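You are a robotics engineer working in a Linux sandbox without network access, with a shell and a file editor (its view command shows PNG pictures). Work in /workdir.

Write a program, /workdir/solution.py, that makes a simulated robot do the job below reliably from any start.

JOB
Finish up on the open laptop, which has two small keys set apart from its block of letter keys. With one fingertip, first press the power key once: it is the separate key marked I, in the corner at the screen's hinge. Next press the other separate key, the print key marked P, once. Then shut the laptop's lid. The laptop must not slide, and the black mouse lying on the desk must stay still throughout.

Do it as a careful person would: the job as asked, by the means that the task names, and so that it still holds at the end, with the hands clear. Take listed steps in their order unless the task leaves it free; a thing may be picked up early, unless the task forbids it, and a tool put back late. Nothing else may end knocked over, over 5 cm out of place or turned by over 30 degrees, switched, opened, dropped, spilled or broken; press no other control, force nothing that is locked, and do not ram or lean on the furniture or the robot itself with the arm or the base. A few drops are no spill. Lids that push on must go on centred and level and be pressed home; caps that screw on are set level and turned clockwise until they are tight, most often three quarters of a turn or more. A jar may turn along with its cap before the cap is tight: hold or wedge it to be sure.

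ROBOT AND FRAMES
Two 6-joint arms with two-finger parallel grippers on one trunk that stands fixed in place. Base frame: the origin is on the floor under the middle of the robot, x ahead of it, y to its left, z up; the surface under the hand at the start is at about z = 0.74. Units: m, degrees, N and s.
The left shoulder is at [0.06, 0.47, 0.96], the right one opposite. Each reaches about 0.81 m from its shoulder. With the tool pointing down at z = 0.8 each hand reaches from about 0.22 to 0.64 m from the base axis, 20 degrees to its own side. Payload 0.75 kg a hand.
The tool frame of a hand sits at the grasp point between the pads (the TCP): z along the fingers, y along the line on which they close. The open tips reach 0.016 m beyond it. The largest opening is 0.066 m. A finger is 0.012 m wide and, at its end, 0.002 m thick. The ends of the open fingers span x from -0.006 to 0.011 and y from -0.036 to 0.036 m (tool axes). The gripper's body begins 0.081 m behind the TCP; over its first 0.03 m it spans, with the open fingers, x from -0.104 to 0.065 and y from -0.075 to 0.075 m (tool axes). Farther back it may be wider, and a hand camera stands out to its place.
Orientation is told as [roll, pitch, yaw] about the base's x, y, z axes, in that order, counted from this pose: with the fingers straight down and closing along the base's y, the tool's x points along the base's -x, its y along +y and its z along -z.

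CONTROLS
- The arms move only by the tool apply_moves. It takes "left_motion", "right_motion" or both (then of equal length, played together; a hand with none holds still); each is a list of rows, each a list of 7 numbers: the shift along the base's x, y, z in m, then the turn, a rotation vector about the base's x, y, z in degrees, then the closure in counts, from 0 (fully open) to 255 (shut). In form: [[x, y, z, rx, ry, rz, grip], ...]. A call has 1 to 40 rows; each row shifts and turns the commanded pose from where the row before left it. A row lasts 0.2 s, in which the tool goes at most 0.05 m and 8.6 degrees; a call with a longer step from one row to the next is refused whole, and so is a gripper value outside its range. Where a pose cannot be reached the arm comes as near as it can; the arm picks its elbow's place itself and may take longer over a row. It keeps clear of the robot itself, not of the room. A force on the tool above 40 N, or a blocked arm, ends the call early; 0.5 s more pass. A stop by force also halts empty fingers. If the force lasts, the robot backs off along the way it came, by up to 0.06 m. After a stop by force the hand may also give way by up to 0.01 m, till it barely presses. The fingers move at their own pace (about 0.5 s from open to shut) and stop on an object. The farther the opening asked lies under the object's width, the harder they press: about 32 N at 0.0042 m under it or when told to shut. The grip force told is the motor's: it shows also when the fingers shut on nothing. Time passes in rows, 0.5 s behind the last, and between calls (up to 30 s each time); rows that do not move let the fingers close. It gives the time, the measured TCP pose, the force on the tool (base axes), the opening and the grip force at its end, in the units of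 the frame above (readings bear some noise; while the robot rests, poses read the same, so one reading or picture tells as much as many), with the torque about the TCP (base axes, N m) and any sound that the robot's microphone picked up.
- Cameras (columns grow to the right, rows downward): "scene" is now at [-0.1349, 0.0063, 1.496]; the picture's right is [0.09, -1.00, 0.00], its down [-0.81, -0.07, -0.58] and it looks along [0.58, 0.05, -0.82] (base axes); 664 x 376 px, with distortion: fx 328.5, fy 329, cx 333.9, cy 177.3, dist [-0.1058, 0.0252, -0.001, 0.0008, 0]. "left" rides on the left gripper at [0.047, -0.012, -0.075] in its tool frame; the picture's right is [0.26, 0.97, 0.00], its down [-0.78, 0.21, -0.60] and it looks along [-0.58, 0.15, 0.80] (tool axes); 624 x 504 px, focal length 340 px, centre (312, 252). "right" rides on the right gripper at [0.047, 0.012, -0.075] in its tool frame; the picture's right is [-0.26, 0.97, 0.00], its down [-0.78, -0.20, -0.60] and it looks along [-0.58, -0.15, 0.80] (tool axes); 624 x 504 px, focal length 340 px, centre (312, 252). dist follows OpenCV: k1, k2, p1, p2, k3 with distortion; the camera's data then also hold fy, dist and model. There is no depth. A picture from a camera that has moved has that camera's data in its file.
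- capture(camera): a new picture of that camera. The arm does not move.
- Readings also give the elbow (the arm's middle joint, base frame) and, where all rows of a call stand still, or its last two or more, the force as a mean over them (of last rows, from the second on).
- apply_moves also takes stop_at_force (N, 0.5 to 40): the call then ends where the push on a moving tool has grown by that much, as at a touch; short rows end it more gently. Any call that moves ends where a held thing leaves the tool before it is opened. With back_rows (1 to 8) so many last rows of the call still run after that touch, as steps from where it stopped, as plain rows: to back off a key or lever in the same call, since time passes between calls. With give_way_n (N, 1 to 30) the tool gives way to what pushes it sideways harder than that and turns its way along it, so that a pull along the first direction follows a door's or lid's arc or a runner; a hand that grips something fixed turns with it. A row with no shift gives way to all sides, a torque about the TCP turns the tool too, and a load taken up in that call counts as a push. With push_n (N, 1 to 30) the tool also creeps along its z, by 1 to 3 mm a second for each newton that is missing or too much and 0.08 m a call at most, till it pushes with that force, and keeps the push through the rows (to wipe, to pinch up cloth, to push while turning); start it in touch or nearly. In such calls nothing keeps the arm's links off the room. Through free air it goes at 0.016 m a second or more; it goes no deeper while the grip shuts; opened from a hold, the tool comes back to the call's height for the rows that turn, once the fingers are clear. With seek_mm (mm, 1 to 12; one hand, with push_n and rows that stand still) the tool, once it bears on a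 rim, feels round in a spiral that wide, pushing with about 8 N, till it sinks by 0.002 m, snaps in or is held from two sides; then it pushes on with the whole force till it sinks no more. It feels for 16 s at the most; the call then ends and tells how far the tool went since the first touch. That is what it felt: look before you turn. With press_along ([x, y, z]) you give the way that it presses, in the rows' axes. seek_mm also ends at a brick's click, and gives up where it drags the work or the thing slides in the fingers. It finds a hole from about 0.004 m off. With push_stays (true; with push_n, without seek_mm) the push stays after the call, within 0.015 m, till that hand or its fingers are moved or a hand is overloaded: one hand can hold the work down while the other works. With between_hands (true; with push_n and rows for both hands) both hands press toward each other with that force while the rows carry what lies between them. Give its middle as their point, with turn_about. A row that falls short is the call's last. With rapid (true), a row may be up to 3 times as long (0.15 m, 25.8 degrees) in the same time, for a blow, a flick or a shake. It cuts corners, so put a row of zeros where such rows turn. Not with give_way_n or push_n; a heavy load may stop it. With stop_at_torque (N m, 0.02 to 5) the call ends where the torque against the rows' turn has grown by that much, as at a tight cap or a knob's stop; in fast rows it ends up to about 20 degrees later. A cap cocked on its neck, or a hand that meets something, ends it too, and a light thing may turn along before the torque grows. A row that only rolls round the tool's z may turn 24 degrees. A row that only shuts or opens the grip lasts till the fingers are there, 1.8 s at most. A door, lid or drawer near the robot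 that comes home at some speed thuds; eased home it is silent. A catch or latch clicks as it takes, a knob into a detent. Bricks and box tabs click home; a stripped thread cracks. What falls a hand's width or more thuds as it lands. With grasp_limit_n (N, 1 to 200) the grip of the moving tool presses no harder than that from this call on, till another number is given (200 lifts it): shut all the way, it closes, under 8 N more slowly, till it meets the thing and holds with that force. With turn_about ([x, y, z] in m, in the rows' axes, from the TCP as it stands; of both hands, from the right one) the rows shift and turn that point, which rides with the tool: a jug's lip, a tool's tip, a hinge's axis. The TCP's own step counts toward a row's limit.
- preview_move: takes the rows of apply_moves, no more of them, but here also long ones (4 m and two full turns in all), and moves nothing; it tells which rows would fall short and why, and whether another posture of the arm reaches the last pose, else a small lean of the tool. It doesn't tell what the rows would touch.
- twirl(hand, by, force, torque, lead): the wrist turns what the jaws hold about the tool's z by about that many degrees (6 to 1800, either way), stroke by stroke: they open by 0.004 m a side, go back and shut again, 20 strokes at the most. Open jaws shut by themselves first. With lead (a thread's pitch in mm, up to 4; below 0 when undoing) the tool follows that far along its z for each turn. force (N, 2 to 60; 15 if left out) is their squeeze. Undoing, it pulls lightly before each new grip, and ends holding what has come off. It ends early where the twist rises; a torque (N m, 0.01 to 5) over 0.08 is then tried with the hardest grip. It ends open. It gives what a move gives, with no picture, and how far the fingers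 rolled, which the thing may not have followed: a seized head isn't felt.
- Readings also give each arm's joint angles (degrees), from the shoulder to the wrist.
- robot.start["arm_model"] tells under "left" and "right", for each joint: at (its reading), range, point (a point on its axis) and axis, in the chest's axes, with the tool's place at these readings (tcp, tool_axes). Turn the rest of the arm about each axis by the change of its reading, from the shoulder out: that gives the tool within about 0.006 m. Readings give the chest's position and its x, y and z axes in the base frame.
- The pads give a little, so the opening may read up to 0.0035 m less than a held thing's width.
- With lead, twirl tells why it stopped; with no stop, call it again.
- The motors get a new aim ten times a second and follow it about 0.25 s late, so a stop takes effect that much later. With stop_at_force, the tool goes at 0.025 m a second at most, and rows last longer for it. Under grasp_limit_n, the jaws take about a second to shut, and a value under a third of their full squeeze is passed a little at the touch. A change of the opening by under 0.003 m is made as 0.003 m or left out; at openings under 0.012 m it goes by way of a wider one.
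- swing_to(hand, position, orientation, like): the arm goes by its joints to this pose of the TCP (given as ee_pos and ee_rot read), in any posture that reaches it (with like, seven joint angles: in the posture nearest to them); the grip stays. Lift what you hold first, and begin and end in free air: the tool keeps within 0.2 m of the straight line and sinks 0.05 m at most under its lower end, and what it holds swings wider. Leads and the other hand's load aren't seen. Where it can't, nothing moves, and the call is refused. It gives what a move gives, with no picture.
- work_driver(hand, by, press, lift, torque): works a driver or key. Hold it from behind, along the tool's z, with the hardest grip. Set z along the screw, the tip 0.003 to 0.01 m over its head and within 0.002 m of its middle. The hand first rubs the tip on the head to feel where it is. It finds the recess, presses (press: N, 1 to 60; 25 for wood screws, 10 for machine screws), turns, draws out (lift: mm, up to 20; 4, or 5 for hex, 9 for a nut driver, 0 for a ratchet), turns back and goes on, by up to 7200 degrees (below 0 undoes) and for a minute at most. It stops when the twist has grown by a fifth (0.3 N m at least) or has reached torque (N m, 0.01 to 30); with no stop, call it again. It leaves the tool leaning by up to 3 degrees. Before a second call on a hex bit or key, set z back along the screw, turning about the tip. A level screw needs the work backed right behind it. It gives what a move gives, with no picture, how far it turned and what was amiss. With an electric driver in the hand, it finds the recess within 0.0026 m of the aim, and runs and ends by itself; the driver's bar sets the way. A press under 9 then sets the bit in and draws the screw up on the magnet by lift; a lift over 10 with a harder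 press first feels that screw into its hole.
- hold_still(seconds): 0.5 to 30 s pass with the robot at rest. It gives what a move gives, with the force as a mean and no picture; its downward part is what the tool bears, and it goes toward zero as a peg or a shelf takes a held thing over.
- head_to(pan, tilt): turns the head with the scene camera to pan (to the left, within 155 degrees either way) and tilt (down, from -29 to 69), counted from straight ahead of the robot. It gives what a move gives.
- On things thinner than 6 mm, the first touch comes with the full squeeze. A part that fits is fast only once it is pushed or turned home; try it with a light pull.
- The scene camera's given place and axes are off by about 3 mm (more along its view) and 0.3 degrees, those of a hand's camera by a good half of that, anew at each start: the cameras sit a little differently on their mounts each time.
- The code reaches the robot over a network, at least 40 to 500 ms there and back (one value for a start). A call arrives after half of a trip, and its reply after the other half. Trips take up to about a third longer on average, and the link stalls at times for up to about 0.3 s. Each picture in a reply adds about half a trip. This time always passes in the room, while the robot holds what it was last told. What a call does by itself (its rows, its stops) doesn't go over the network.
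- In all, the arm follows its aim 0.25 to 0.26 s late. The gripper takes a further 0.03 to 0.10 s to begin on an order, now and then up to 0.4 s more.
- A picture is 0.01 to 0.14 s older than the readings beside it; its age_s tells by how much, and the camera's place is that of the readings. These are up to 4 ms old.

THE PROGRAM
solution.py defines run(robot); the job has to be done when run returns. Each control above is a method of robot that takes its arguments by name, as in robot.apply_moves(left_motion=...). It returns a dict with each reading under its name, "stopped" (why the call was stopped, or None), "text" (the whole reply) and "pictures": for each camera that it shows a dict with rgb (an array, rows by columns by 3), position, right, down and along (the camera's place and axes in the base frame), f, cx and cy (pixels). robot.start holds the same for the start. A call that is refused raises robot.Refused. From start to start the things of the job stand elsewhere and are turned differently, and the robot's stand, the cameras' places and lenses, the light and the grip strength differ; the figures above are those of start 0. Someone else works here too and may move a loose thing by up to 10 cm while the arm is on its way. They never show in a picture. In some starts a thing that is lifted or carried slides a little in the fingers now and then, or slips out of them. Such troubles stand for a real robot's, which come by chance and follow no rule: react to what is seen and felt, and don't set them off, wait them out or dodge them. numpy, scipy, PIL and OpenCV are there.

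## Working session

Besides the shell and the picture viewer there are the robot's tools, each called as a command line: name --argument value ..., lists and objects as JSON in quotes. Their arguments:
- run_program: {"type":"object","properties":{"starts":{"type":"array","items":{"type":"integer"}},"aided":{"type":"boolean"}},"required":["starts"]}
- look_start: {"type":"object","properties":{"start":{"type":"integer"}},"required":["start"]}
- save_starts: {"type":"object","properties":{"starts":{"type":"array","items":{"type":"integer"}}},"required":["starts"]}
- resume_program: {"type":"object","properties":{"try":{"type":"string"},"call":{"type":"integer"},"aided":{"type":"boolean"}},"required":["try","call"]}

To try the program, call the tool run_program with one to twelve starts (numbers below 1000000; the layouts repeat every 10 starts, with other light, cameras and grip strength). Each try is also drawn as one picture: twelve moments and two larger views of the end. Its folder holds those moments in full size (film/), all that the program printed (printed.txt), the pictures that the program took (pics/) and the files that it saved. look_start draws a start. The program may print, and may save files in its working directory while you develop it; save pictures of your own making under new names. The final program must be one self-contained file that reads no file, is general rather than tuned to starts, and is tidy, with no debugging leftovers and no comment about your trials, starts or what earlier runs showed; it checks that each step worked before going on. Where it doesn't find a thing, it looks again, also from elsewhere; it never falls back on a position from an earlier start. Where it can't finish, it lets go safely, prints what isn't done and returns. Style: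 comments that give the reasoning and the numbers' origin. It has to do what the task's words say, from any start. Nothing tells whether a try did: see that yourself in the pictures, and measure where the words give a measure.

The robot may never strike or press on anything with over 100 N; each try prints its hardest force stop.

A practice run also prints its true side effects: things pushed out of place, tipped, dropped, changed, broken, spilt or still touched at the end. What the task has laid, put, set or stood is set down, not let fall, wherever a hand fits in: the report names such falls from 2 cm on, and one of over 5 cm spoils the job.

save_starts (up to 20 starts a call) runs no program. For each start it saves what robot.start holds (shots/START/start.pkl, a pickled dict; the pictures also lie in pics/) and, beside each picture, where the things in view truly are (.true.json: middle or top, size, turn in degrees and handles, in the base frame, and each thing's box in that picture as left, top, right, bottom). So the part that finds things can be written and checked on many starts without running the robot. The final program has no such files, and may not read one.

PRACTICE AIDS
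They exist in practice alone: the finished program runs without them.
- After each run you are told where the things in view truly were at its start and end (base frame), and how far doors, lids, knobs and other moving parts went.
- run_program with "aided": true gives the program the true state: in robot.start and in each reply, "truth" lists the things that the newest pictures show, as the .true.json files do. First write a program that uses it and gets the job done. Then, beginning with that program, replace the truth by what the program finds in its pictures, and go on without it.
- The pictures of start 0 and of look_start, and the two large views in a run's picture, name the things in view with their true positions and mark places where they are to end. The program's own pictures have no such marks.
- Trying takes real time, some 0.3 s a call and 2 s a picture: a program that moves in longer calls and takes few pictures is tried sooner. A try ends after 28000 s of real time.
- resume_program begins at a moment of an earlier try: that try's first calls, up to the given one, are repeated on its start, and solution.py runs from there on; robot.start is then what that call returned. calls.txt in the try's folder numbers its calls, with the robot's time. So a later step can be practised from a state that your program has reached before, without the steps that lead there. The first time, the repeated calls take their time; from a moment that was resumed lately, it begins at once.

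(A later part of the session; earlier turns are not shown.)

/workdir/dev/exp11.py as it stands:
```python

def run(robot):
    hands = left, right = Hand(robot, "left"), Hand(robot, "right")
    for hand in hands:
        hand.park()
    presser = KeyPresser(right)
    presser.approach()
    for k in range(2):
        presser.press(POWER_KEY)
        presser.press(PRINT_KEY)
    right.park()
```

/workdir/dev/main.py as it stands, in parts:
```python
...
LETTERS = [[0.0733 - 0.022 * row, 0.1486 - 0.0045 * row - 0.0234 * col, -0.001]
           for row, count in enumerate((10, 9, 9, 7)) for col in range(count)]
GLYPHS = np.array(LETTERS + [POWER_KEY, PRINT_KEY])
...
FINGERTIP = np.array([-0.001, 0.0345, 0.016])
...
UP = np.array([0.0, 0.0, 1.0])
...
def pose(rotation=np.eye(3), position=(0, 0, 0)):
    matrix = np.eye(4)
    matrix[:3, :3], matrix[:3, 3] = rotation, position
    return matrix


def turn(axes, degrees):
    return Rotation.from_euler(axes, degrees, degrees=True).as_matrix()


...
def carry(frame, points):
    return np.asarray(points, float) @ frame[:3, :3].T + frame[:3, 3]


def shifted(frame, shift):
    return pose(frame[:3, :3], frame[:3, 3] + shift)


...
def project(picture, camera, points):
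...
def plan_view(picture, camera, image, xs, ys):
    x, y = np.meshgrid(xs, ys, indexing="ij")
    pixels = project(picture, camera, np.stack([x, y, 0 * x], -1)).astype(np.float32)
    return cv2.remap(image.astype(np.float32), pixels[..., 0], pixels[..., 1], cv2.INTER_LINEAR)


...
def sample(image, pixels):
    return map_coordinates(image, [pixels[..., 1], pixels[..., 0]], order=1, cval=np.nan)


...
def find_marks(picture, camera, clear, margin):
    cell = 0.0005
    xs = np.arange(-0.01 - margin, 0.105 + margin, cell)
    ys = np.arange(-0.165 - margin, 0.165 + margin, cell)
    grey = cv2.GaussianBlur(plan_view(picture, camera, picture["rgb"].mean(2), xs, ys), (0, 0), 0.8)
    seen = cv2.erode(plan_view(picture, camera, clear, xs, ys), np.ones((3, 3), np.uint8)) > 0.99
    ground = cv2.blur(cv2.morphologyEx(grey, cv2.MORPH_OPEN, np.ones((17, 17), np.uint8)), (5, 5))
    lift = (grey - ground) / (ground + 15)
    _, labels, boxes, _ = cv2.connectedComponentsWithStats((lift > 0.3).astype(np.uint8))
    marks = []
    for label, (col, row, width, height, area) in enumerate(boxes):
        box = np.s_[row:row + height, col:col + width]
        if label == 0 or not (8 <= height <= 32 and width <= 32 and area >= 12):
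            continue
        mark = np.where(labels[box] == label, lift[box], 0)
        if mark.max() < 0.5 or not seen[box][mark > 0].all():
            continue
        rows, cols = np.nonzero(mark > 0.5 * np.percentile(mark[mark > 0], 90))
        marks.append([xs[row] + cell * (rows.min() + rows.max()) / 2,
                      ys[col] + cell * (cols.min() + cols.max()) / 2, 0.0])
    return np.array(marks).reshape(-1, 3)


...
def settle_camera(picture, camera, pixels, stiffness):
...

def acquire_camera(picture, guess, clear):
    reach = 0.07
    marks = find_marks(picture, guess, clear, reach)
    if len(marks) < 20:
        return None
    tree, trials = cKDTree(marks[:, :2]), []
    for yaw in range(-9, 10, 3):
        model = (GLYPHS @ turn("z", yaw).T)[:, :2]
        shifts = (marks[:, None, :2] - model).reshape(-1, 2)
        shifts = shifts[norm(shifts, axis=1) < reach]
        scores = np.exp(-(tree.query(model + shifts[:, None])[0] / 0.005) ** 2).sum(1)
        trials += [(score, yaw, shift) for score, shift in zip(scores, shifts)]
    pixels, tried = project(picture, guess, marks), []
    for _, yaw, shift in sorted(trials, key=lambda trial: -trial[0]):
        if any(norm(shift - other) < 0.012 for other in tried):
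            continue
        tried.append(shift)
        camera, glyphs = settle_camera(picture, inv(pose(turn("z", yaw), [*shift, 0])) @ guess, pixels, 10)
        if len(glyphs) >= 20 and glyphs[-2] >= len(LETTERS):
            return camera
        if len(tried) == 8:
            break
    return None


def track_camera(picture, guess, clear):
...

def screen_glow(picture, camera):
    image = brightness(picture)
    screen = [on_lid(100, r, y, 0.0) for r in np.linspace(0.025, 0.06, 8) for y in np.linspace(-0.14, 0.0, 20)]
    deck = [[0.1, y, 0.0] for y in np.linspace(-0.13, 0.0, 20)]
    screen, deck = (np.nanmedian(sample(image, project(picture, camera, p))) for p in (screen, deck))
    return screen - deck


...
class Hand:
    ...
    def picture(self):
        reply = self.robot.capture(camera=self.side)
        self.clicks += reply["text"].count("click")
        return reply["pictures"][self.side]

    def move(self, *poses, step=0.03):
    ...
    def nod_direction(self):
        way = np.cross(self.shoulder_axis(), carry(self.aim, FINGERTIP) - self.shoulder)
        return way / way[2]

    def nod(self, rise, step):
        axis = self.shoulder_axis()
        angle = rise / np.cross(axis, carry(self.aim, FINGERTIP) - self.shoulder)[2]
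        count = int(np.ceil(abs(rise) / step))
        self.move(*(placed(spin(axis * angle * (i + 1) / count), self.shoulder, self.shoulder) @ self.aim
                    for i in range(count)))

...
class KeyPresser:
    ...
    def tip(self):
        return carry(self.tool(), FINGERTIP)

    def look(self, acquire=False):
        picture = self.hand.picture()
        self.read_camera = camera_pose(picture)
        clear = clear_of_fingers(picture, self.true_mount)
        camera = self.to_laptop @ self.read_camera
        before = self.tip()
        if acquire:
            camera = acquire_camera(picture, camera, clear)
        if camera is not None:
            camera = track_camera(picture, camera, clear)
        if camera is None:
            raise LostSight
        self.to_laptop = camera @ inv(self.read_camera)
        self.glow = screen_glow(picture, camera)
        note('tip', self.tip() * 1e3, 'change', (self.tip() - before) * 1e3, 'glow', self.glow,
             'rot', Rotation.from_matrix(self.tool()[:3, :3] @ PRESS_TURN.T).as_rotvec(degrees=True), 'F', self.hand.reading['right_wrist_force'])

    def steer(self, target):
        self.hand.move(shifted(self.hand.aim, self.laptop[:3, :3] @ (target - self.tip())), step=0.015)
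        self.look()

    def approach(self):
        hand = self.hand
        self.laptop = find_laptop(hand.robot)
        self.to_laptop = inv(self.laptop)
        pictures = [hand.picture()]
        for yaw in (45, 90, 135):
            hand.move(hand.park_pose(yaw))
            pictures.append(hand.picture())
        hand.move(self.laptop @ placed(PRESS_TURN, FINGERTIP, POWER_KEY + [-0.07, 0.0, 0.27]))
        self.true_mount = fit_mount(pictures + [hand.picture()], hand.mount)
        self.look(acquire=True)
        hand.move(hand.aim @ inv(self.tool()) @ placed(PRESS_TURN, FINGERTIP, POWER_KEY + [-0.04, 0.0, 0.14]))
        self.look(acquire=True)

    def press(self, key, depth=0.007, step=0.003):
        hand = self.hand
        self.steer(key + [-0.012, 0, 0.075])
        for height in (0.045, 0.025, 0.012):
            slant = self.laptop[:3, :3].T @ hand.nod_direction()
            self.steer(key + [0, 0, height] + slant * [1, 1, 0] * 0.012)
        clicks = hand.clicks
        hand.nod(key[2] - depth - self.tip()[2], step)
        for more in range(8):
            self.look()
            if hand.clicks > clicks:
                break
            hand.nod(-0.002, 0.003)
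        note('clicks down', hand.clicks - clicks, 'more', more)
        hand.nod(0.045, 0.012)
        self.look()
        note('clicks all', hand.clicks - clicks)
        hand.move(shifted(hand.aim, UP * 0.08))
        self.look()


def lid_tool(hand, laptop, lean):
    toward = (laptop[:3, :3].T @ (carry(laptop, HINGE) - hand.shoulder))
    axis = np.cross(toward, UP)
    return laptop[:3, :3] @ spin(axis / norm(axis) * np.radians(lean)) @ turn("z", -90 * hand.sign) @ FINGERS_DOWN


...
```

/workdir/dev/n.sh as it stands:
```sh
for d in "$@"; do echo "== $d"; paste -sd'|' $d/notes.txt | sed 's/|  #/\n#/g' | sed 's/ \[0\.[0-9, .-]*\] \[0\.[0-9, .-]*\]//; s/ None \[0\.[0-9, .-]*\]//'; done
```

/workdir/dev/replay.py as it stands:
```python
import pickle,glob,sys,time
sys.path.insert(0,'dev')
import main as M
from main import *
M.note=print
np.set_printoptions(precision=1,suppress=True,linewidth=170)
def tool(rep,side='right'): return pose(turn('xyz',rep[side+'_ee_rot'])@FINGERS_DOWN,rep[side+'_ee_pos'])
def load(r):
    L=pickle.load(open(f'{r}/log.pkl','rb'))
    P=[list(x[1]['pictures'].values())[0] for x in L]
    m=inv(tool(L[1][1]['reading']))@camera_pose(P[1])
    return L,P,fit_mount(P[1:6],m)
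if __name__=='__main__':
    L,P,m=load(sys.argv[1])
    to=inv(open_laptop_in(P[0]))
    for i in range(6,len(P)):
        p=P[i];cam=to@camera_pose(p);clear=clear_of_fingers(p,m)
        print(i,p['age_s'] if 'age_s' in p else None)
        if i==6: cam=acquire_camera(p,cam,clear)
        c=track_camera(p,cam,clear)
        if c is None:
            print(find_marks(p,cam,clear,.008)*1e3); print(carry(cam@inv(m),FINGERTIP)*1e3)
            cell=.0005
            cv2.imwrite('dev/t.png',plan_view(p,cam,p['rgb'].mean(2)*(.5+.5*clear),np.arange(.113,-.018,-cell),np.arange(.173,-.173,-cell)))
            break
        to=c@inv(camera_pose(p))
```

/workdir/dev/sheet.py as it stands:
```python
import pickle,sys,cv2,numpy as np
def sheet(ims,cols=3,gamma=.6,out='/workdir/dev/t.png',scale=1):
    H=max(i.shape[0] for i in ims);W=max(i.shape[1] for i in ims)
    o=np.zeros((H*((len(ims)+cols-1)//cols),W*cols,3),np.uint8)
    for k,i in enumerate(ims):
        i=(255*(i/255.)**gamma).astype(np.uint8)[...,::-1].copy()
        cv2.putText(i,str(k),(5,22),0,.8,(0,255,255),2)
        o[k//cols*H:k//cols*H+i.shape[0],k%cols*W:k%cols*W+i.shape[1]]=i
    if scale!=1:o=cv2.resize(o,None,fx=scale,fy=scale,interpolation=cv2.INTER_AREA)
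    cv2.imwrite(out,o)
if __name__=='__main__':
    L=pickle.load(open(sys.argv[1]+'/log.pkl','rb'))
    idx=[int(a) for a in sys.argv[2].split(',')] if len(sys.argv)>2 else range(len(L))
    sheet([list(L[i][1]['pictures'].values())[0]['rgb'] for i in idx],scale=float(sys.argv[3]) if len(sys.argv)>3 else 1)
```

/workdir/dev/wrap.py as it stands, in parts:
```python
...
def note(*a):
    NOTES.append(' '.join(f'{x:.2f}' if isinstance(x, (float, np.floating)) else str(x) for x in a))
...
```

View /workdir/dev/t.png

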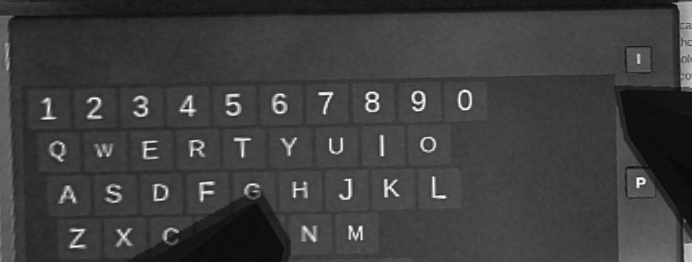

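```bash
cd /workdir; python - <<'E'
s=open('dev/main.py').read()
a=s.index('def acquire_camera'); b=s.index('def screen_glow')
s=s[:a]+'''def locate_camera(picture, guess, clear, reach):
    marks = find_marks(picture, guess, clear, reach)
    if len(marks) < 4:
        note('few marks', len(marks))
        return None
    tree, trials = cKDTree(marks[:, :2]), []
    for yaw in range(-9, 10, 3) if reach > 0.03 else [0]:
        model = (GLYPHS @ turn("z", yaw).T)[:, :2]
        shifts = (marks[:, None, :2] - model).reshape(-1, 2)
        shifts = shifts[norm(shifts, axis=1) < reach]
        scores = np.exp(-(tree.query(model + shifts[:, None])[0] / 0.005) ** 2).sum(1)
        trials += [(score, yaw, shift) for score, shift in zip(scores, shifts)]
    pixels, tried, fits = project(picture, guess, marks), [], [(None, [])]
    for _, yaw, shift in sorted(trials, key=lambda trial: -trial[0]):
        if len(tried) < 6 and all(norm(shift - other) > 0.012 for other in tried):
            tried.append(shift)
            start = inv(pose(turn("z", yaw), [*shift, 0])) @ guess
            fits.append(settle_camera(picture, start, pixels, 10 if reach > 0.03 else 60))
    camera, glyphs = max(fits, key=lambda fit: len(fit[1]))
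    if len(glyphs) < 4 or glyphs[-1] < len(LETTERS):
        note('no fit', len(marks), len(glyphs))
        return None
    in_view = np.nansum(sample(clear.astype(float), project(picture, camera, GLYPHS)))
    note('fit', len(marks), len(glyphs), 'of', in_view, glyphs[-2:])
    return camera if len(glyphs) >= 0.6 * in_view else None


'''+s[b:]
s=s.replace('''    def look(self, acquire=False):''','''    def look(self, reach=0.018):''')
s=s.replace('''        camera = self.to_laptop @ self.read_camera
        before = self.tip()
        if acquire:
            camera = acquire_camera(picture, camera, clear)
        if camera is not None:
            camera = track_camera(picture, camera, clear)
''','''        before = self.tip()
        camera = locate_camera(picture, self.to_laptop @ self.read_camera, clear, reach)
''').replace('self.look(acquire=True)','self.look(0.07)')
open('dev/main.py','w').write(s)
s=open('dev/replay.py').read()
s=s.replace('''        if i==6: cam=acquire_camera(p,cam,clear)
        c=track_camera(p,cam,clear)''','''        t=time.process_time();c=locate_camera(p,cam,clear,.07 if i<8 else .018)
        if c is not None: print(carry(c@inv(m),FINGERTIP)*1e3,time.process_time()-t)''').replace("        print(i,p['age_s'] if 'age_s' in p else None)\n","")
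open('dev/replay.py','w').write(s)
E
python dev/replay.py runs/011_start1 | tail -4; python dev/replay.py runs/011_start4 | tail -22
```

```text
fit 44 37 of 37.0 [35 36]
[  24.4 -159.6  268.6] 0.38027193700000006
fit 45 35 of 35.0 [35 36]
[  55.  -140.6  147.7] 0.37552558800000013
mount [ 1.  1. -3.] 167.33852
mount [-0.2 -0.2  0.2] 108.29112
scene 0.89039934 [0.4 0.1 0.8] 0
fit 42 37 of 37.0 [35 36]
[  19.  -167.4  265.9] 0.266625739
fit 43 33 of 35.0 [35 36]
[  62.4 -145.3  154.9] 0.23181487099999987
fit 25 25 of 25.0 [29 36]
[  82.9 -150.1   74.5] 0.09092362300000012
fit 14 14 of 21.0 [29 36]
[  88.1 -152.8   42.6] 0.06897494399999982
fit 12 12 of 12.0 [22 36]
[  95.8 -147.7   27.8] 0.0684917989999998
fit 9 9 of 10.0 [22 36]
[  97.9 -146.1   19.3] 0.06628796599999998
fit 4 4 of 8.0 [15 36]
[[  27.  -150.     0. ]
 [  49.8   26.     0. ]
 [  71.5  -16.     0. ]
 [  71.5    7.3    0. ]]
[  93.2 -150.3   -0.4][ WARN:0@1.718] global loadsave.cpp:1063 imwrite_ Unsupported depth image for selected encoder is fallbacked to CV_8U.
```

View /workdir/dev/t.png

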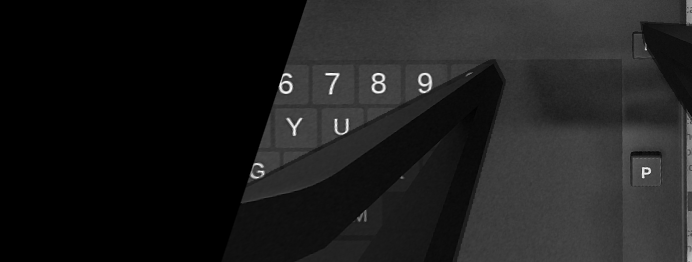

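```bash
cd /workdir; python - <<'E'
s=open('dev/main.py').read()
s=s.replace('''    grey = cv2.GaussianBlur(plan_view(picture, camera, picture["rgb"].mean(2), xs, ys), (0, 0), 0.8)
    seen = cv2.erode(plan_view(picture, camera, clear, xs, ys), np.ones((3, 3), np.uint8)) > 0.99
''','''    grey = plan_view(picture, camera, picture["rgb"].mean(2), xs, ys)
    seen = plan_view(picture, camera, clear, xs, ys) > 0.99
    if not seen.any():
        return np.empty((0, 3))
    grey = cv2.GaussianBlur(np.where(seen, grey, np.median(grey[seen])), (0, 0), 0.8)
    seen = cv2.erode(seen.astype(np.uint8), np.ones((3, 3), np.uint8)) > 0
''')
a=s.index('    def press(self'); b=s.index('def lid_tool')
s=s[:a]+'''    def press(self, key, depth=0.009, step=0.003):
        hand = self.hand
        self.steer(key + [-0.012, 0, 0.075])
        for height in (0.045, 0.028, 0.018):
            slant = self.laptop[:3, :3].T @ hand.nod_direction()
            self.steer(key + [0, 0, height] + slant * [1, 1, 0] * 0.018)
        hand.nod(key[2] + 0.004 - self.tip()[2], 0.003)
        self.look()
        note('AIM', (self.tip() - key - slant * (self.tip() - key)[2]) * 1e3, (self.tip() - key)[2] * 1e3)
        clicks = hand.clicks
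        hand.nod(key[2] - depth - self.tip()[2], step)
        for more in range(8):
            self.look()
            note('DOWN', (self.tip() - key) * 1e3)
            if hand.clicks > clicks:
                break
            hand.nod(-0.002, 0.003)
        note('clicks down', hand.clicks - clicks, 'more', more)
        hand.nod(0.045, 0.012)
        self.look()
        note('clicks all', hand.clicks - clicks)
        hand.move(shifted(hand.aim, UP * 0.08))
        self.look()


'''+s[b:]
open('dev/main.py','w').write(s)
E
python dev/replay.py runs/011_start1 | tail -4; python dev/replay.py runs/011_start4 | tail -14; cat dev/main.py dev/exp11.py dev/wrap.py > solution.py
```

```text
fit 44 37 of 37.0 [35 36]
[  24.4 -159.6  268.6] 0.33497063299999996
fit 45 35 of 35.0 [35 36]
[  55.  -140.6  147.7] 0.2959292659999999
fit 25 25 of 25.0 [29 36]
[  82.9 -150.1   74.5] 0.12490712699999995
fit 14 14 of 21.0 [29 36]
[  88.1 -152.8   42.6] 0.0885083889999998
fit 12 12 of 12.0 [22 36]
[  95.7 -147.8   27.6] 0.08729719100000022
fit 9 9 of 10.0 [22 36]
[  97.8 -146.1   19.2] 0.08531592199999993
fit 4 4 of 8.0 [15 36]
[[  27.  -150.     0. ]
 [  49.8   26.     0. ]
 [  71.5  -16.2    0. ]
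 [  71.5    6.8    0. ]]
[  93.1 -150.3   -0.6][ WARN:0@2.198] global loadsave.cpp:1063 imwrite_ Unsupported depth image for selected encoder is fallbacked to CV_8U.
```

run_program --starts '[4,1]' --aided true

```text
start 4: the program crashed; ended at 27 s after 25 calls; force stops 0; side effects: none; picture: runs/012_start4/film.png
truly, at the start (base frame, m): laptop power key middle [0.522, -0.07, 0.759], slid to -0.0 (shut 0.0, open 0.003); laptop print key middle [0.46, -0.07, 0.759], slid to -0.0 (shut 0.0, open 0.003); laptop lid middle [0.574, 0.08, 0.88], turned to 100.2 degrees (shut 0.0, open 105.0); mouse middle [0.501, -0.194, 0.76], turned 63.0 degrees; laptop middle [0.43, 0.08, 0.751], turned -90.0 degrees; desk mat middle [0.43, 0.0, 0.741], turned -90.0 degrees
truly, at the end (base frame, m): laptop power key middle [0.522, -0.07, 0.759], slid to -0.0 (shut 0.0, open 0.003); laptop print key middle [0.46, -0.07, 0.759], slid to -0.0 (shut 0.0, open 0.003); laptop lid middle [0.574, 0.08, 0.88], turned to 100.2 degrees (shut 0.0, open 105.0); mouse middle [0.501, -0.194, 0.76], turned 63.0 degrees; desk mat middle [0.43, 0.0, 0.741], turned -90.0 degrees; laptop middle [0.43, 0.08, 0.751], turned -90.0 degrees; bank card middle [0.74, -0.12, 0.74], turned 8.0 degrees; laptop cord middle [0.563, 0.225, 0.745]; brush water cup middle [0.565, -0.365, 0.781], turned 0.0 degrees; card reader middle [0.77, -0.236, 0.767], turned -90.0 degrees; card reader cord middle [0.83, -0.336, 0.786]
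truly, parts that move: laptop power key slides from 0 (shut) to 3 (open) mm: -0 at the start, -0 to -0 on the way, -0 at the end; laptop print key slides from 0 (shut) to 3 (open) mm: -0 at the start, -0 to -0 on the way, -0 at the end; laptop lid turns from 0 (shut) to 105 (open) degrees: 100.2 at the start, 100.2 to 100.2 on the way, 100.2 at the end
Traceback (most recent call last):
  File "solution.py", line 537, in run
    try: _run(spy)
         ~~~~^^^^^
  File "solution.py", line 505, in run
    presser.press(POWER_KEY)
    ~~~~~~~~~~~~~^^^^^^^^^^^
  File "solution.py", line 414, in press
    self.look()
    ~~~~~~~~~^^
  File "solution.py", line 383, in look
    raise LostSight
<run_path>.LostSight

start 1: the program crashed; ended at 38 s after 37 calls; force stops 0; side effects: none; picture: runs/012_start1/film.png
truly, at the start (base frame, m): laptop power key middle [0.472, -0.07, 0.759], slid to -0.0 (shut 0.0, open 0.003); laptop print key middle [0.41, -0.07, 0.759], slid to -0.0 (shut 0.0, open 0.003); laptop lid middle [0.524, 0.08, 0.88], turned to 100.2 degrees (shut 0.0, open 105.0); mouse middle [0.467, -0.17, 0.76], turned 19.0 degrees; desk mat middle [0.38, 0.0, 0.741], turned -90.0 degrees; laptop middle [0.38, 0.08, 0.751], turned -90.0 degrees
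truly, at the end (base frame, m): laptop power key middle [0.472, -0.07, 0.759], slid to -0.0 (shut 0.0, open 0.003); laptop print key middle [0.41, -0.07, 0.759], slid to -0.0 (shut 0.0, open 0.003); laptop lid middle [0.524, 0.08, 0.88], turned to 100.5 degrees (shut 0.0, open 105.0); mouse middle [0.467, -0.17, 0.76], turned 19.0 degrees; desk mat middle [0.38, 0.0, 0.741], turned -90.0 degrees; laptop middle [0.38, 0.08, 0.751], turned -90.0 degrees; laptop cord middle [0.513, 0.225, 0.745]; bank card middle [0.69, -0.12, 0.74], turned 8.0 degrees; brush water cup middle [0.515, -0.365, 0.781], turned 0.0 degrees; card reader middle [0.72, -0.236, 0.767], turned -90.0 degrees; newspaper middle [0.56, 0.52, 0.896], its own corners [[0.436, 0.712, 0.896], [0.429, 0.332, 0.896], [0.684, 0.328, 0.897], [0.691, 0.708, 0.897]], 100% lying open
truly, parts that move: laptop power key slides from 0 (shut) to 3 (open) mm: -0 at the start, -0 to 2.1 on the way, -0 at the end; laptop print key slides from 0 (shut) to 3 (open) mm: -0 at the start, -0 to -0 on the way, -0 at the end; laptop lid turns from 0 (shut) to 105 (open) degrees: 100.2 at the start, 100.2 to 100.5 on the way, 100.5 at the end
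solution.py:274: RuntimeWarning: All-NaN slice encountered
  screen, deck = (np.nanmedian(sample(image, project(picture, camera, p))) for p in (screen, deck))
Traceback (most recent call last):
  File "solution.py", line 537, in run
    try: _run(spy)
         ~~~~^^^^^
  File "solution.py", line 506, in run
    presser.press(PRINT_KEY)
    ~~~~~~~~~~~~~^^^^^^^^^^^
  File "solution.py", line 412, in press
    self.steer(key + [0, 0, height] + slant * [1, 1, 0] * 0.018)
    ~~~~~~~~~~^^^^^^^^^^^^^^^^^^^^^^^^^^^^^^^^^^^^^^^^^^^^^^^^^^
  File "solution.py", line 391, in steer
    self.look()
    ~~~~~~~~~^^
  File "solution.py", line 383, in look
    raise LostSight
<run_path>.LostSight
```

```bash
cd /workdir; sh dev/n.sh runs/012_* | cut -c1-230; python - <<'E'
import pickle,sys
sys.path.insert(0,'dev')
from sheet import sheet
A=pickle.load(open('runs/012_start4/log.pkl','rb'));B=pickle.load(open('runs/012_start1/log.pkl','rb'))
g=lambda x:list(x[1]['pictures'].values())[0]['rgb']
sheet([g(A[-1])]+[g(B[i]) for i in (12,13,-3,-2,-1)])
E
```

```text
== runs/012_start1
  #0 scene keys 0.00 0.00 lid 100.20|scene 0.87 [0.4 0.1 0.8] 0
#1 right keys 0.00 0.00 lid 100.20
#2 right keys 0.00 0.00 lid 100.20
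#3 right keys 0.00 0.00 lid 100.20
#4 right keys 0.00 0.00 lid 100.20
#5 right keys 0.00 0.00 lid 100.20|mount [-2. -1.  4.] 148.69|mount [ 0.2 -0.4 -0.4] 103.07
#6 right keys 0.00 0.00 lid 100.20|fit 45 37 of 37.00 [35 36]|tip [  23.7 -159.7  267.6] change [  4.3  -4.1 -10.6] glow -1.19 rot [-2.5  1.2 -2.4] F [-9.8, -14.8, -5.0]
#7 right keys 0.00 0.00 lid 100.20|fit 48 34 of 35.00 [34 35]|tip [  54.9 -138.8  149.3] change [-0.4  2.7  0.5] glow -1.12 rot [ 0.4 -0.2  0.7] F [2.2, 2.7, 5.4]
#8 right keys 0.00 0.00 lid 100.20|fit 27 27 of 29.00 [30 36]|tip [  79.7 -150.2   77.9] change [0.7 1.3 0.1] glow -1.03 rot [ 0.5 -0.2  0.8] F [1.0, 3.8, 5.1]
#9 right keys 0.00 0.00 lid 100.20|fit 15 15 of 17.10 [30 36]|tip [  90.1 -151.3   43.3] change [-0.   0.4  0.2] glow -1.00 rot [-0.1  0.6  0.9] F [-10.7, -11.7, 3.1]
#10 right keys 0.00 0.00 lid 100.20|fit 10 10 of 14.00 [22 36]|tip [  95.2 -147.    30.6] change [0.5 0.6 0.1] glow -0.95 rot [-0.2  0.6  0.9] F [-11.2, -11.7, 4.1]
#11 right keys 0.00 0.00 lid 100.20|fit 8 8 of 12.00 [23 36]|tip [  95.3 -146.3   21.5] change [-0.6 -0.3  0.1] glow -0.92 rot [-0.1  0.4  1. ] F [-10.8, -12.1, 4.7]
#12 right keys 0.00 0.00 lid 100.20|fit 6 6 of 8.96 [16 36]|tip [  94.1 -148.     7.7] change [0.5 0.2 0.1] glow -0.95 rot [-0.9  1.3  1.1] F [-8.8, -9.5, 3.9]|AIM [1.2 1.  0. ] 4.68|    heard: click call 13
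#13 right keys 2.10 0.00 lid 100.50|fit 5 5 of 8.00 [16 36]|tip [  93.  -149.4   -1.4] change [-0.3 -0.3 -0.6] glow 1.02 rot [-1.2  2.   1.4] F [-1.1, -2.0, 7.0]|DOWN [ 1.   0.6 -4.4]|clicks down 1 more 0
#14 right keys 0.00 0.00 lid 100.50|fit 7 7 of 9.00 [23 36]|tip [  96.9 -146.1   14.3] change [0.  0.2 0.5] glow 1.01 rot [-0.5  0.8  1.4] F [3.7, 3.7, -7.8]|clicks all 1
#15 right keys 0.00 0.00 lid 100.50|fit 24 24 of 26.26 [28 36]|tip [  98.9 -144.5   93.8] change [-1.1 -0.9 -0.5] glow 0.94 rot [-0.3  0.7  1.1] F [-1.5, 0.8, -7.5]
#16 right keys 0.00 0.00 lid 100.50|fit 35 35 of 35.00 [34 35]|tip [  23.2 -149.3   87.9] change [ 1.  -2.2  0.2] glow nan rot [ 0.  -0.   0.9] F [10.5, 15.1, -4.3]
#17 right keys 0.00 0.00 lid 100.50|fit 33 33 of 35.00 [33 35]|tip [  31.6 -142.6   69. ] change [-0.3  0.7 -0. ] glow nan rot [ 1.8 -1.4  1.3] F [1.0, 2.5, 6.0]
#18 right keys 0.00 0.00 lid 100.50|no fit 22 22
== runs/012_start4
  #0 scene keys 0.00 0.00 lid 100.20|scene 0.89 [0.4 0.1 0.8] 0
#1 right keys 0.00 0.00 lid 100.20
#2 right keys 0.00 0.00 lid 100.20
#3 right keys 0.00 0.00 lid 100.20
#4 right keys 0.00 0.00 lid 100.20
#5 right keys 0.00 0.00 lid 100.20|mount [ 1.  0. -2.] 151.16|mount [ 0.4  0.4 -0.2] 109.09
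#6 right keys 0.00 0.00 lid 100.20|fit 42 37 of 37.00 [35 36]|tip [  20.2 -168.5  264.6] change [  2.6 -12.8  -5.9] glow -1.08 rot [-1.3  4.5 -0.9] F [-14.1, -16.9, -7.9]
#7 right keys 0.00 0.00 lid 100.20|fit 41 33 of 35.00 [35 36]|tip [  61.2 -145.1  154.7] change [ 8.7 -2.8  3. ] glow -1.06 rot [ 0.5 -0.3 -1.1] F [-3.4, -3.2, 3.3]
#8 right keys 0.00 0.00 lid 100.20|fit 25 25 of 25.00 [29 36]|tip [  83.3 -149.6   75.9] change [ 6.2 -1.6  1. ] glow -0.96 rot [ 0.5 -0.4 -1.8] F [3.4, 4.7, 6.2]
#9 right keys 0.00 0.00 lid 100.20|fit 14 14 of 19.00 [29 36]|tip [  89.5 -151.6   42.2] change [ 2.2 -0.7  0.6] glow -0.94 rot [-0.3  0.2 -1.8] F [-15.9, -16.4, 3.6]
#10 right keys 0.00 0.00 lid 100.20|fit 12 12 of 13.00 [22 36]|tip [  96.  -146.4   30.8] change [0.6 0.4 0.5] glow -0.89 rot [-0.3  0.2 -1.8] F [-16.8, -16.9, 4.2]
#11 right keys 0.00 0.00 lid 100.20|fit 10 10 of 13.00 [22 36]|tip [  97.9 -144.5   25.5] change [ 0.4 -0.2  0.4] glow -0.88 rot [-0.  -0.3 -1.7] F [-4.5, -5.6, 5.5]
#12 right keys 0.00 0.00 lid 100.20|fit 5 5 of 9.00 [15 36]
```

View /workdir/dev/t.png

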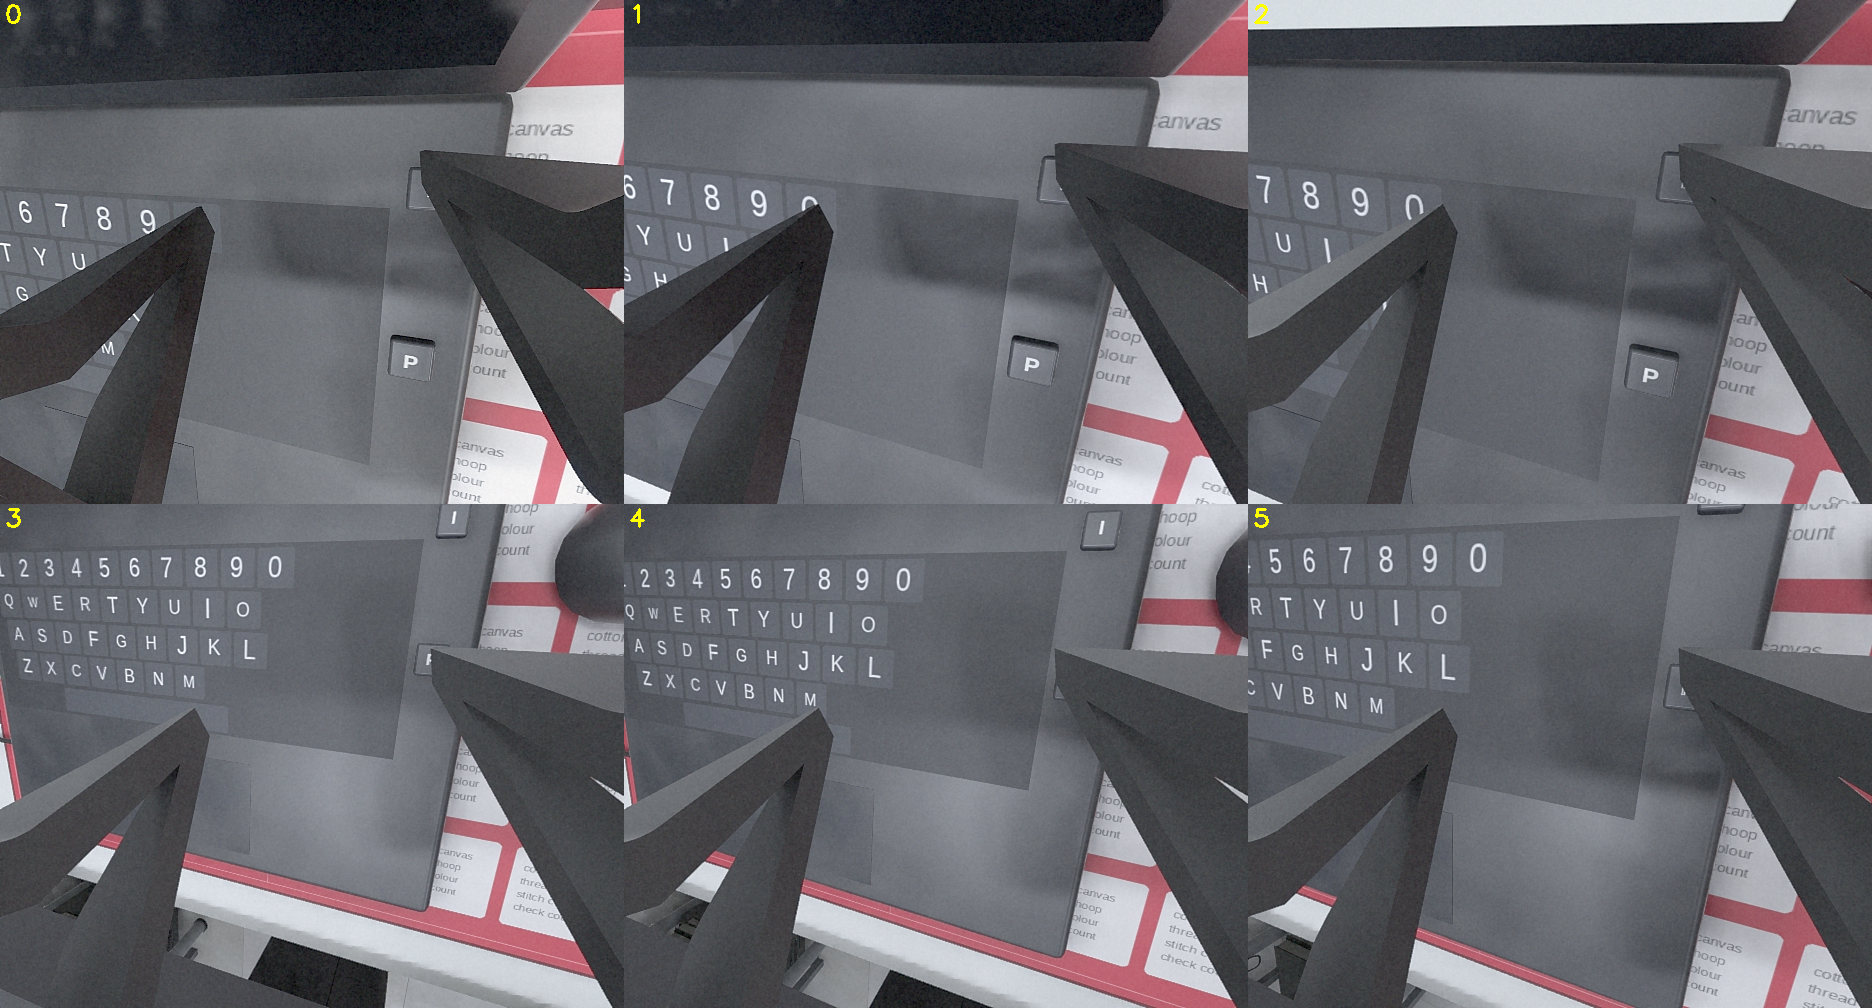

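```bash
cd /workdir; python - <<'E'
s=open('dev/main.py').read()
a=s.index('    camera, glyphs = max(fits'); b=s.index('def screen_glow')
s=s[:a]+'''    camera, glyphs = max(fits, key=lambda fit: len(fit[1]))
    if len(glyphs) < (20 if reach > 0.03 else 4):
        note('no fit', len(marks), len(glyphs))
        return None
    corners = GLYPHS[:, None] + 0.007 * np.array([[1, 1, 0], [1, -1, 0], [-1, 1, 0], [-1, -1, 0]])
    in_view = sample(clear.astype(float), project(picture, camera, corners)).min(1) > 0.99
    matched = np.isin(np.arange(len(GLYPHS)), glyphs)
    note('fit', len(marks), len(glyphs), (matched & in_view).sum(), 'of', in_view.sum(), matched[-2:] * 1, in_view[-2:] * 1)
    keys_agree = matched[-2:].any() or not (reach > 0.03 or in_view[-2:].any())
    return camera if keys_agree and (matched & in_view).sum() >= 0.7 * in_view.sum() else None


'''+s[b:]
s=s.replace("        self.glow = screen_glow(picture, camera)\n","        self.glow = screen_glow(picture, camera) if self.tip()[0] > 0.07 else 0\n")
s=s.replace("hand.nod(0.045, 0.012)","hand.nod(0.05, 0.0126)")
open('dev/main.py','w').write(s)
E
for r in runs/011_* runs/012*; do python dev/replay.py $r | grep fit; done; cat dev/main.py dev/exp11.py dev/wrap.py > solution.py
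```

```text
fit 44 37 37 of 37 [1 1] [1 1]
fit 45 35 34 of 34 [1 1] [1 0]
fit 42 37 37 of 37 [1 1] [1 1]
fit 43 33 32 of 32 [1 1] [1 0]
fit 25 25 22 of 22 [0 1] [0 1]
fit 14 14 14 of 14 [0 1] [0 1]
fit 12 12 6 of 6 [0 1] [0 1]
fit 9 9 6 of 6 [0 1] [0 1]
fit 4 4 4 of 4 [0 1] [0 1]
fit 45 37 37 of 37 [1 1] [1 1]
fit 48 34 33 of 33 [1 0] [1 0]
fit 27 27 24 of 24 [0 1] [0 1]
fit 15 15 12 of 12 [0 1] [0 1]
fit 10 10 9 of 9 [0 1] [0 1]
fit 8 8 6 of 6 [0 1] [0 1]
fit 6 6 5 of 5 [0 1] [0 1]
fit 5 5 5 of 5 [0 1] [0 1]
fit 7 7 5 of 5 [0 1] [0 1]
fit 24 24 21 of 21 [0 1] [0 1]
fit 35 35 33 of 33 [1 0] [0 0]
fit 33 33 33 of 33 [1 0] [1 0]
fit 22 22 21 of 21 [0 0] [0 0]
fit 42 37 37 of 37 [1 1] [1 1]
fit 41 33 32 of 32 [1 1] [1 0]
fit 25 25 22 of 22 [0 1] [0 1]
fit 14 14 13 of 13 [0 1] [0 1]
fit 12 12 8 of 8 [0 1] [0 1]
fit 10 10 6 of 6 [0 1] [0 1]
fit 5 5 5 of 5 [0 1] [0 1]
```

```bash
cd /workdir; python - <<'E'
s=open('dev/main.py').read()
s=s.replace('''    corners = GLYPHS[:, None] + 0.007 * np.array([[1, 1, 0], [1, -1, 0], [-1, 1, 0], [-1, -1, 0]])
    in_view = sample(clear.astype(float), project(picture, camera, corners)).min(1) > 0.99
''','''    in_view = glyphs_in_view(picture, camera, clear)
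''')
s=s.replace('''def locate_camera(''','''def glyphs_in_view(picture, camera, clear):
    corners = GLYPHS[:, None] + 0.007 * np.array([[1, 1, 0], [1, -1, 0], [-1, 1, 0], [-1, -1, 0]])
    return sample(clear.astype(float), project(picture, camera, corners)).min(1) > 0.99


def locate_camera(''')
s=s.replace('''        camera = locate_camera(picture, self.to_laptop @ self.read_camera, clear, reach)
''','''        camera = self.to_laptop @ self.read_camera
        if before[2] > 0.03 or glyphs_in_view(picture, camera, clear).sum() >= 6:
            camera = locate_camera(picture, camera, clear, reach)
''')
open('dev/main.py','w').write(s)
E
cat dev/main.py dev/exp11.py dev/wrap.py > solution.py
```

```text
(no output)
```

run_program --starts '[4,1,3]' --aided true

```text
start 4: the program ran to its end; ended at 79 s after 82 calls; force stops 0; side effects: none; picture: runs/013_start4/film.png
truly, at the start (base frame, m): laptop power key middle [0.522, -0.07, 0.759], slid to -0.0 (shut 0.0, open 0.003); laptop print key middle [0.46, -0.07, 0.759], slid to -0.0 (shut 0.0, open 0.003); laptop lid middle [0.574, 0.08, 0.88], turned to 100.2 degrees (shut 0.0, open 105.0); mouse middle [0.501, -0.194, 0.76], turned 63.0 degrees; laptop middle [0.43, 0.08, 0.751], turned -90.0 degrees; desk mat middle [0.43, 0.0, 0.741], turned -90.0 degrees
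truly, at the end (base frame, m): laptop lid middle [0.576, 0.08, 0.879], turned to 101.4 degrees (shut 0.0, open 105.0); mouse middle [0.501, -0.194, 0.76], turned 63.0 degrees
truly, parts that move: laptop power key slides from 0 (shut) to 3 (open) mm: -0 at the start, -0 to 3 on the way, -0 at the end; laptop print key slides from 0 (shut) to 3 (open) mm: -0 at the start, -0 to 3 on the way, -0 at the end; laptop lid turns from 0 (shut) to 105 (open) degrees: 100.2 at the start, 100.2 to 101.4 on the way, 101.4 at the end

start 1: the program ran to its end; ended at 81 s after 80 calls; force stops 0; side effects: none; picture: runs/013_start1/film.png
truly, at the start (base frame, m): laptop power key middle [0.472, -0.07, 0.759], slid to -0.0 (shut 0.0, open 0.003); laptop print key middle [0.41, -0.07, 0.759], slid to -0.0 (shut 0.0, open 0.003); laptop lid middle [0.524, 0.08, 0.88], turned to 100.2 degrees (shut 0.0, open 105.0); mouse middle [0.467, -0.17, 0.76], turned 19.0 degrees; desk mat middle [0.38, 0.0, 0.741], turned -90.0 degrees; laptop middle [0.38, 0.08, 0.751], turned -90.0 degrees
truly, at the end (base frame, m): laptop print key middle [0.41, -0.07, 0.759], slid to -0.0 (shut 0.0, open 0.003); laptop lid middle [0.526, 0.08, 0.879], turned to 101.4 degrees (shut 0.0, open 105.0); mouse middle [0.468, -0.17, 0.76], turned 19.0 degrees; brush water cup middle [0.515, -0.365, 0.781], turned 0.0 degrees; newspaper middle [0.56, 0.52, 0.896], its own corners [[0.436, 0.712, 0.896], [0.429, 0.332, 0.896], [0.684, 0.328, 0.897], [0.691, 0.708, 0.897]], 100% lying open
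truly, parts that move: laptop power key slides from 0 (shut) to 3 (open) mm: -0 at the start, -0 to 1.9 on the way, -0 at the end; laptop print key slides from 0 (shut) to 3 (open) mm: -0 at the start, -0 to 3 on the way, -0 at the end; laptop lid turns from 0 (shut) to 105 (open) degrees: 100.2 at the start, 100.2 to 101.4 on the way, 101.4 at the end

start 3: the program ran to its end; ended at 91 s after 80 calls; force stops 0; side effects: none; picture: runs/013_start3/film.png
truly, at the start (base frame, m): laptop power key middle [0.472, -0.07, 0.759], slid to -0.0 (shut 0.0, open 0.003); laptop print key middle [0.41, -0.07, 0.759], slid to -0.0 (shut 0.0, open 0.003); laptop lid middle [0.524, 0.08, 0.88], turned to 100.1 degrees (shut 0.0, open 105.0); mouse middle [0.319, -0.184, 0.76], turned 131.0 degrees; laptop middle [0.38, 0.08, 0.751], turned -90.0 degrees; desk mat middle [0.38, 0.0, 0.741], turned -90.0 degrees; laptop cord middle [0.513, 0.225, 0.745]
truly, at the end (base frame, m): laptop print key middle [0.41, -0.07, 0.759], slid to -0.0 (shut 0.0, open 0.003); laptop lid middle [0.528, 0.08, 0.879], turned to 102.2 degrees (shut 0.0, open 105.0); mouse middle [0.319, -0.184, 0.76], turned 131.0 degrees; newspaper middle [0.56, 0.52, 0.896], its own corners [[0.436, 0.712, 0.896], [0.429, 0.332, 0.896], [0.684, 0.328, 0.897], [0.691, 0.708, 0.897]], 100% lying open; brush water cup middle [0.515, -0.365, 0.781], turned 0.0 degrees
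truly, parts that move: laptop power key slides from 0 (shut) to 3 (open) mm: -0 at the start, -0 to 3 on the way, -0 at the end; laptop print key slides from 0 (shut) to 3 (open) mm: -0 at the start, -0 to 3 on the way, -0 at the end; laptop lid turns from 0 (shut) to 105 (open) degrees: 100.1 at the start, 100.1 to 102.2 on the way, 102.2 at the end; card reader five key slides from 0 (shut) to 3 (open) mm: -0 at the start, -0 to -0 on the way, -0 at the end
```

```bash
cd /workdir; sh dev/n.sh runs/013_* | grep -E '==|AIM|DOWN|clicks|mount' | sed -E 's/\|fit[^|]*//; s/change \[[^]]*\]//; s/rot \[[^]]*\]//; s/right keys//' | cut -c1-200; tail -30 runs/013_start4/calls.txt
```

```text
== runs/013_start1
#5  0.00 0.00 lid 100.20|mount [-2. -1.  4.] 147.80|mount [ 0.2 -0.4 -0.4] 102.03
#12  0.00 0.00 lid 100.20|tip [  94.3 -148.1    7.3]  glow -0.96  F [-11.4, -13.1, 2.8]|AIM [1.5 1.  0. ] 4.32|    heard: click call 13
#13  1.90 0.00 lid 100.40|tip [  93.8 -148.8   -1. ]  glow 1.01  F [-2.5, -1.3, 6.4]|DOWN [ 1.8  1.2 -4. ]|clicks down 1 more 0
#14  0.00 0.00 lid 100.40|tip [  97.5 -144.3   18.5]  glow 1.01  F [-0.6, 1.4, -8.9]|clicks all 1
#20  0.00 0.00 lid 100.40|tip [  31.1 -151.6    7.3]  glow 0  F [-3.4, -3.1, 3.7]|AIM [ 0.  -2.6  0. ] 4.25|    heard: click call 21
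#21  0.00 3.00 lid 100.80|tip [  29.9 -153.4   -1.1]  glow 0  F [-6.0, -10.7, 8.0]|DOWN [-0.4 -3.4 -4.1]|clicks down 1 more 0
#22  0.00 0.00 lid 100.80|tip [  33.7 -147.    19.2]  glow 0  F [-0.3, -0.4, -8.4]|clicks all 1
#28  0.00 0.00 lid 100.80|tip [  94.5 -149.1    8.3]  glow 1.00  F [-4.8, -5.4, 5.8]|AIM [ 1.5 -0.3  0. ] 5.33|    heard: click call 29
#29  1.90 0.00 lid 101.00|tip [  92.4 -151.5   -0.8]  glow -0.93  F [-2.0, -1.0, 6.7]|DOWN [ 0.4 -1.5 -3.8]|clicks down 1 more 0
#30  0.00 0.00 lid 101.00|tip [  96.9 -146.5   21. ]  glow -0.90  F [7.0, 7.5, -6.5]|clicks all 1
#36  0.00 0.00 lid 101.00|tip [  32.1 -151.6    6.9]  glow 0  F [-1.6, -1.2, 5.4]|AIM [ 1.  -2.6  0. ] 3.93|    heard: click, click call 37
#37  0.00 3.00 lid 101.40|tip [  30.9 -153.6   -2.4]  glow 0  F [-3.4, -4.7, 8.5]|DOWN [ 0.6 -3.6 -5.4]|clicks down 2 more 0
#38  0.00 0.00 lid 101.40|tip [  34.5 -147.4   22.4]  glow 0  F [2.9, 4.8, -9.1]|clicks all 2
== runs/013_start3
#5  0.00 0.00 lid 100.10|mount [ 1.  1. -2.] 165.28|mount [-0.2 -0.2  0.4] 100.19
#12  0.00 0.00 lid 100.10|tip [  95.5 -147.9    8.7]  glow -0.93  F [-3.0, -3.7, 5.1]|AIM [2.4 0.8 0. ] 5.72|    heard: click call 13
#13  3.00 0.00 lid 101.10|tip [  93.9 -151.6   -1.7]  glow 1.03  F [-7.7, -9.1, 7.0]|DOWN [ 1.9 -1.6 -4.7]|clicks down 1 more 0
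#14  0.00 0.00 lid 101.10|tip [  97.4 -144.7   19.2]  glow 1.03  F [3.0, 2.4, -7.5]|clicks all 1
#20  0.00 0.00 lid 101.10|tip [  31.  -151.     6.5]  glow 0  F [0.9, -0.1, 4.3]|AIM [ 0. -2.  0.] 3.53|    heard: click call 21
#21  0.00 3.00 lid 101.10|tip [  29.6 -153.4   -0.8]  glow 0  F [-1.0, -1.1, 6.7]|DOWN [-0.7 -3.4 -3.8]|clicks down 1 more 0
#22  0.00 0.00 lid 101.10|tip [  32.4 -146.7   21.3]  glow 0  F [1.2, 1.5, -9.2]|clicks all 1
#28  0.00 0.00 lid 101.10|tip [  94.5 -149.2    6.9]  glow 1.02  F [1.2, 1.4, 3.3]|AIM [ 1.8 -0.   0. ] 3.93|    heard: click call 29
#29  3.00 0.00 lid 101.40|tip [  92.9 -151.    -1.6]  glow -0.94  F [0.3, -0.5, 7.2]|DOWN [ 0.9 -1.  -4.6]|clicks down 1 more 0
#30  0.00 0.00 lid 101.40|tip [  96.5 -146.4   20.1]  glow -0.90  F [4.4, 6.1, -7.7]|clicks all 1
#36  0.00 0.00 lid 101.40|tip [  31.8 -149.2    8.4]  glow 0  F [-0.8, 0.9, 4.1]|AIM [ 0.6 -0.6  0. ] 5.38|    heard: click call 37
#37  0.00 3.00 lid 101.90|tip [  29.8 -151.9   -1.4]  glow 0  F [0.0, 2.7, 8.2]|DOWN [-0.5 -1.9 -4.4]|clicks down 1 more 0
#38  0.00 0.00 lid 102.20|tip [  34.7 -145.4   22.6]  glow 0  F [3.0, 3.9, -8.0]|clicks all 1
== runs/013_start4
#5  0.00 0.00 lid 100.20|mount [ 1.  0. -2.] 153.50|mount [ 0.4  0.4 -0.2] 110.52
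#12  0.00 0.00 lid 100.20|tip [  94.2 -148.5    8.5]  glow -0.86  F [-16.6, -18.6, 3.2]|AIM [1.2 0.5 0. ] 5.46
#13  1.10 0.00 lid 100.40|tip [  92.  -150.2   -0.3]  glow -0.91  F [-1.5, -1.2, 7.0]|DOWN [ 0.  -0.2 -3.3]|    heard: click call 14
#14  3.00 0.00 lid 100.50|tip [  91.9 -150.4   -2.7]  glow 1.10  F [-14.1, -16.7, 6.9]|DOWN [-0.1 -0.4 -5.7]|clicks down 1 more 1
#15  0.00 0.00 lid 100.50|tip [  96.8 -147.2   12.1]  glow 1.08  F [1.2, 0.8, -8.9]|clicks all 1
#21  0.00 0.00 lid 100.50|tip [  33.2 -151.2    4.6]  glow 0  F [2.2, 4.3, 5.7]|AIM [ 2.6 -1.6  0. ] 1.56|    heard: click call 22
#22  0.00 3.00 lid 100.60|tip [  32.5 -153.5   -2.1]  glow 0  F [-5.3, -7.0, 9.7]|DOWN [ 2.2 -3.5 -5.1]|clicks down 1 more 0
#23  0.00 0.00 lid 100.60|tip [  35.1 -149.1   14.6]  glow 0  F [2.6, 4.7, -7.2]|clicks all 1
#29  0.00 0.00 lid 100.60|tip [  94.8 -149.5    8.2]  glow 1.07  F [-14.7, -15.5, 4.1]|AIM [ 1.9 -0.5  0. ] 5.16|    heard: click call 30
#30  2.00 0.00 lid 100.60|tip [  93.8 -150.9   -1. ]  glow -0.94  F [-7.1, -8.9, 6.3]|DOWN [ 1.8 -0.9 -4. ]|clicks down 1 more 0
#31  0.00 0.00 lid 100.80|tip [  96.  -147.8   15.2]  glow -0.89  F [1.9, 2.3, -10.4]|clicks all 1
#37  0.00 0.00 lid 100.80|tip [  33.3 -151.2    6.2]  glow 0  F [2.0, 3.9, 4.3]|AIM [ 2.5 -1.9  0. ] 3.19|    heard: click call 38
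#38  0.00 3.00 lid 101.30|tip [  31.2 -153.4   -1.6]  glow 0  F [0.3, 1.5, 8.6]|DOWN [ 0.9 -3.4 -4.6]|clicks down 1 more 0
#39  0.00 0.00 lid 101.40|tip [  34.8 -148.4   17.2]  glow 0  F [6.4, 11.2, -9.5]|clicks all 1
53 48.8 s capture
54 50.0 s apply_moves
55 50.1 s capture
56 51.1 s apply_moves
57 51.2 s capture
58 52.9 s apply_moves
59 53.0 s capture
60 54.8 s apply_moves
61 54.9 s capture
62 56.4 s apply_moves
63 56.5 s capture
64 57.9 s apply_moves
65 58.0 s capture
66 60.0 s apply_moves
67 60.1 s capture
68 61.5 s apply_moves
69 61.6 s capture
70 63.0 s apply_moves
71 63.1 s capture
72 64.1 s apply_moves
73 64.2 s capture
74 66.1 s apply_moves
75 66.2 s capture
76 68.0 s apply_moves
77 68.1 s capture
78 69.7 s apply_moves
79 69.8 s capture
80 71.1 s apply_moves
81 71.2 s capture
82 78.8 s apply_moves
```

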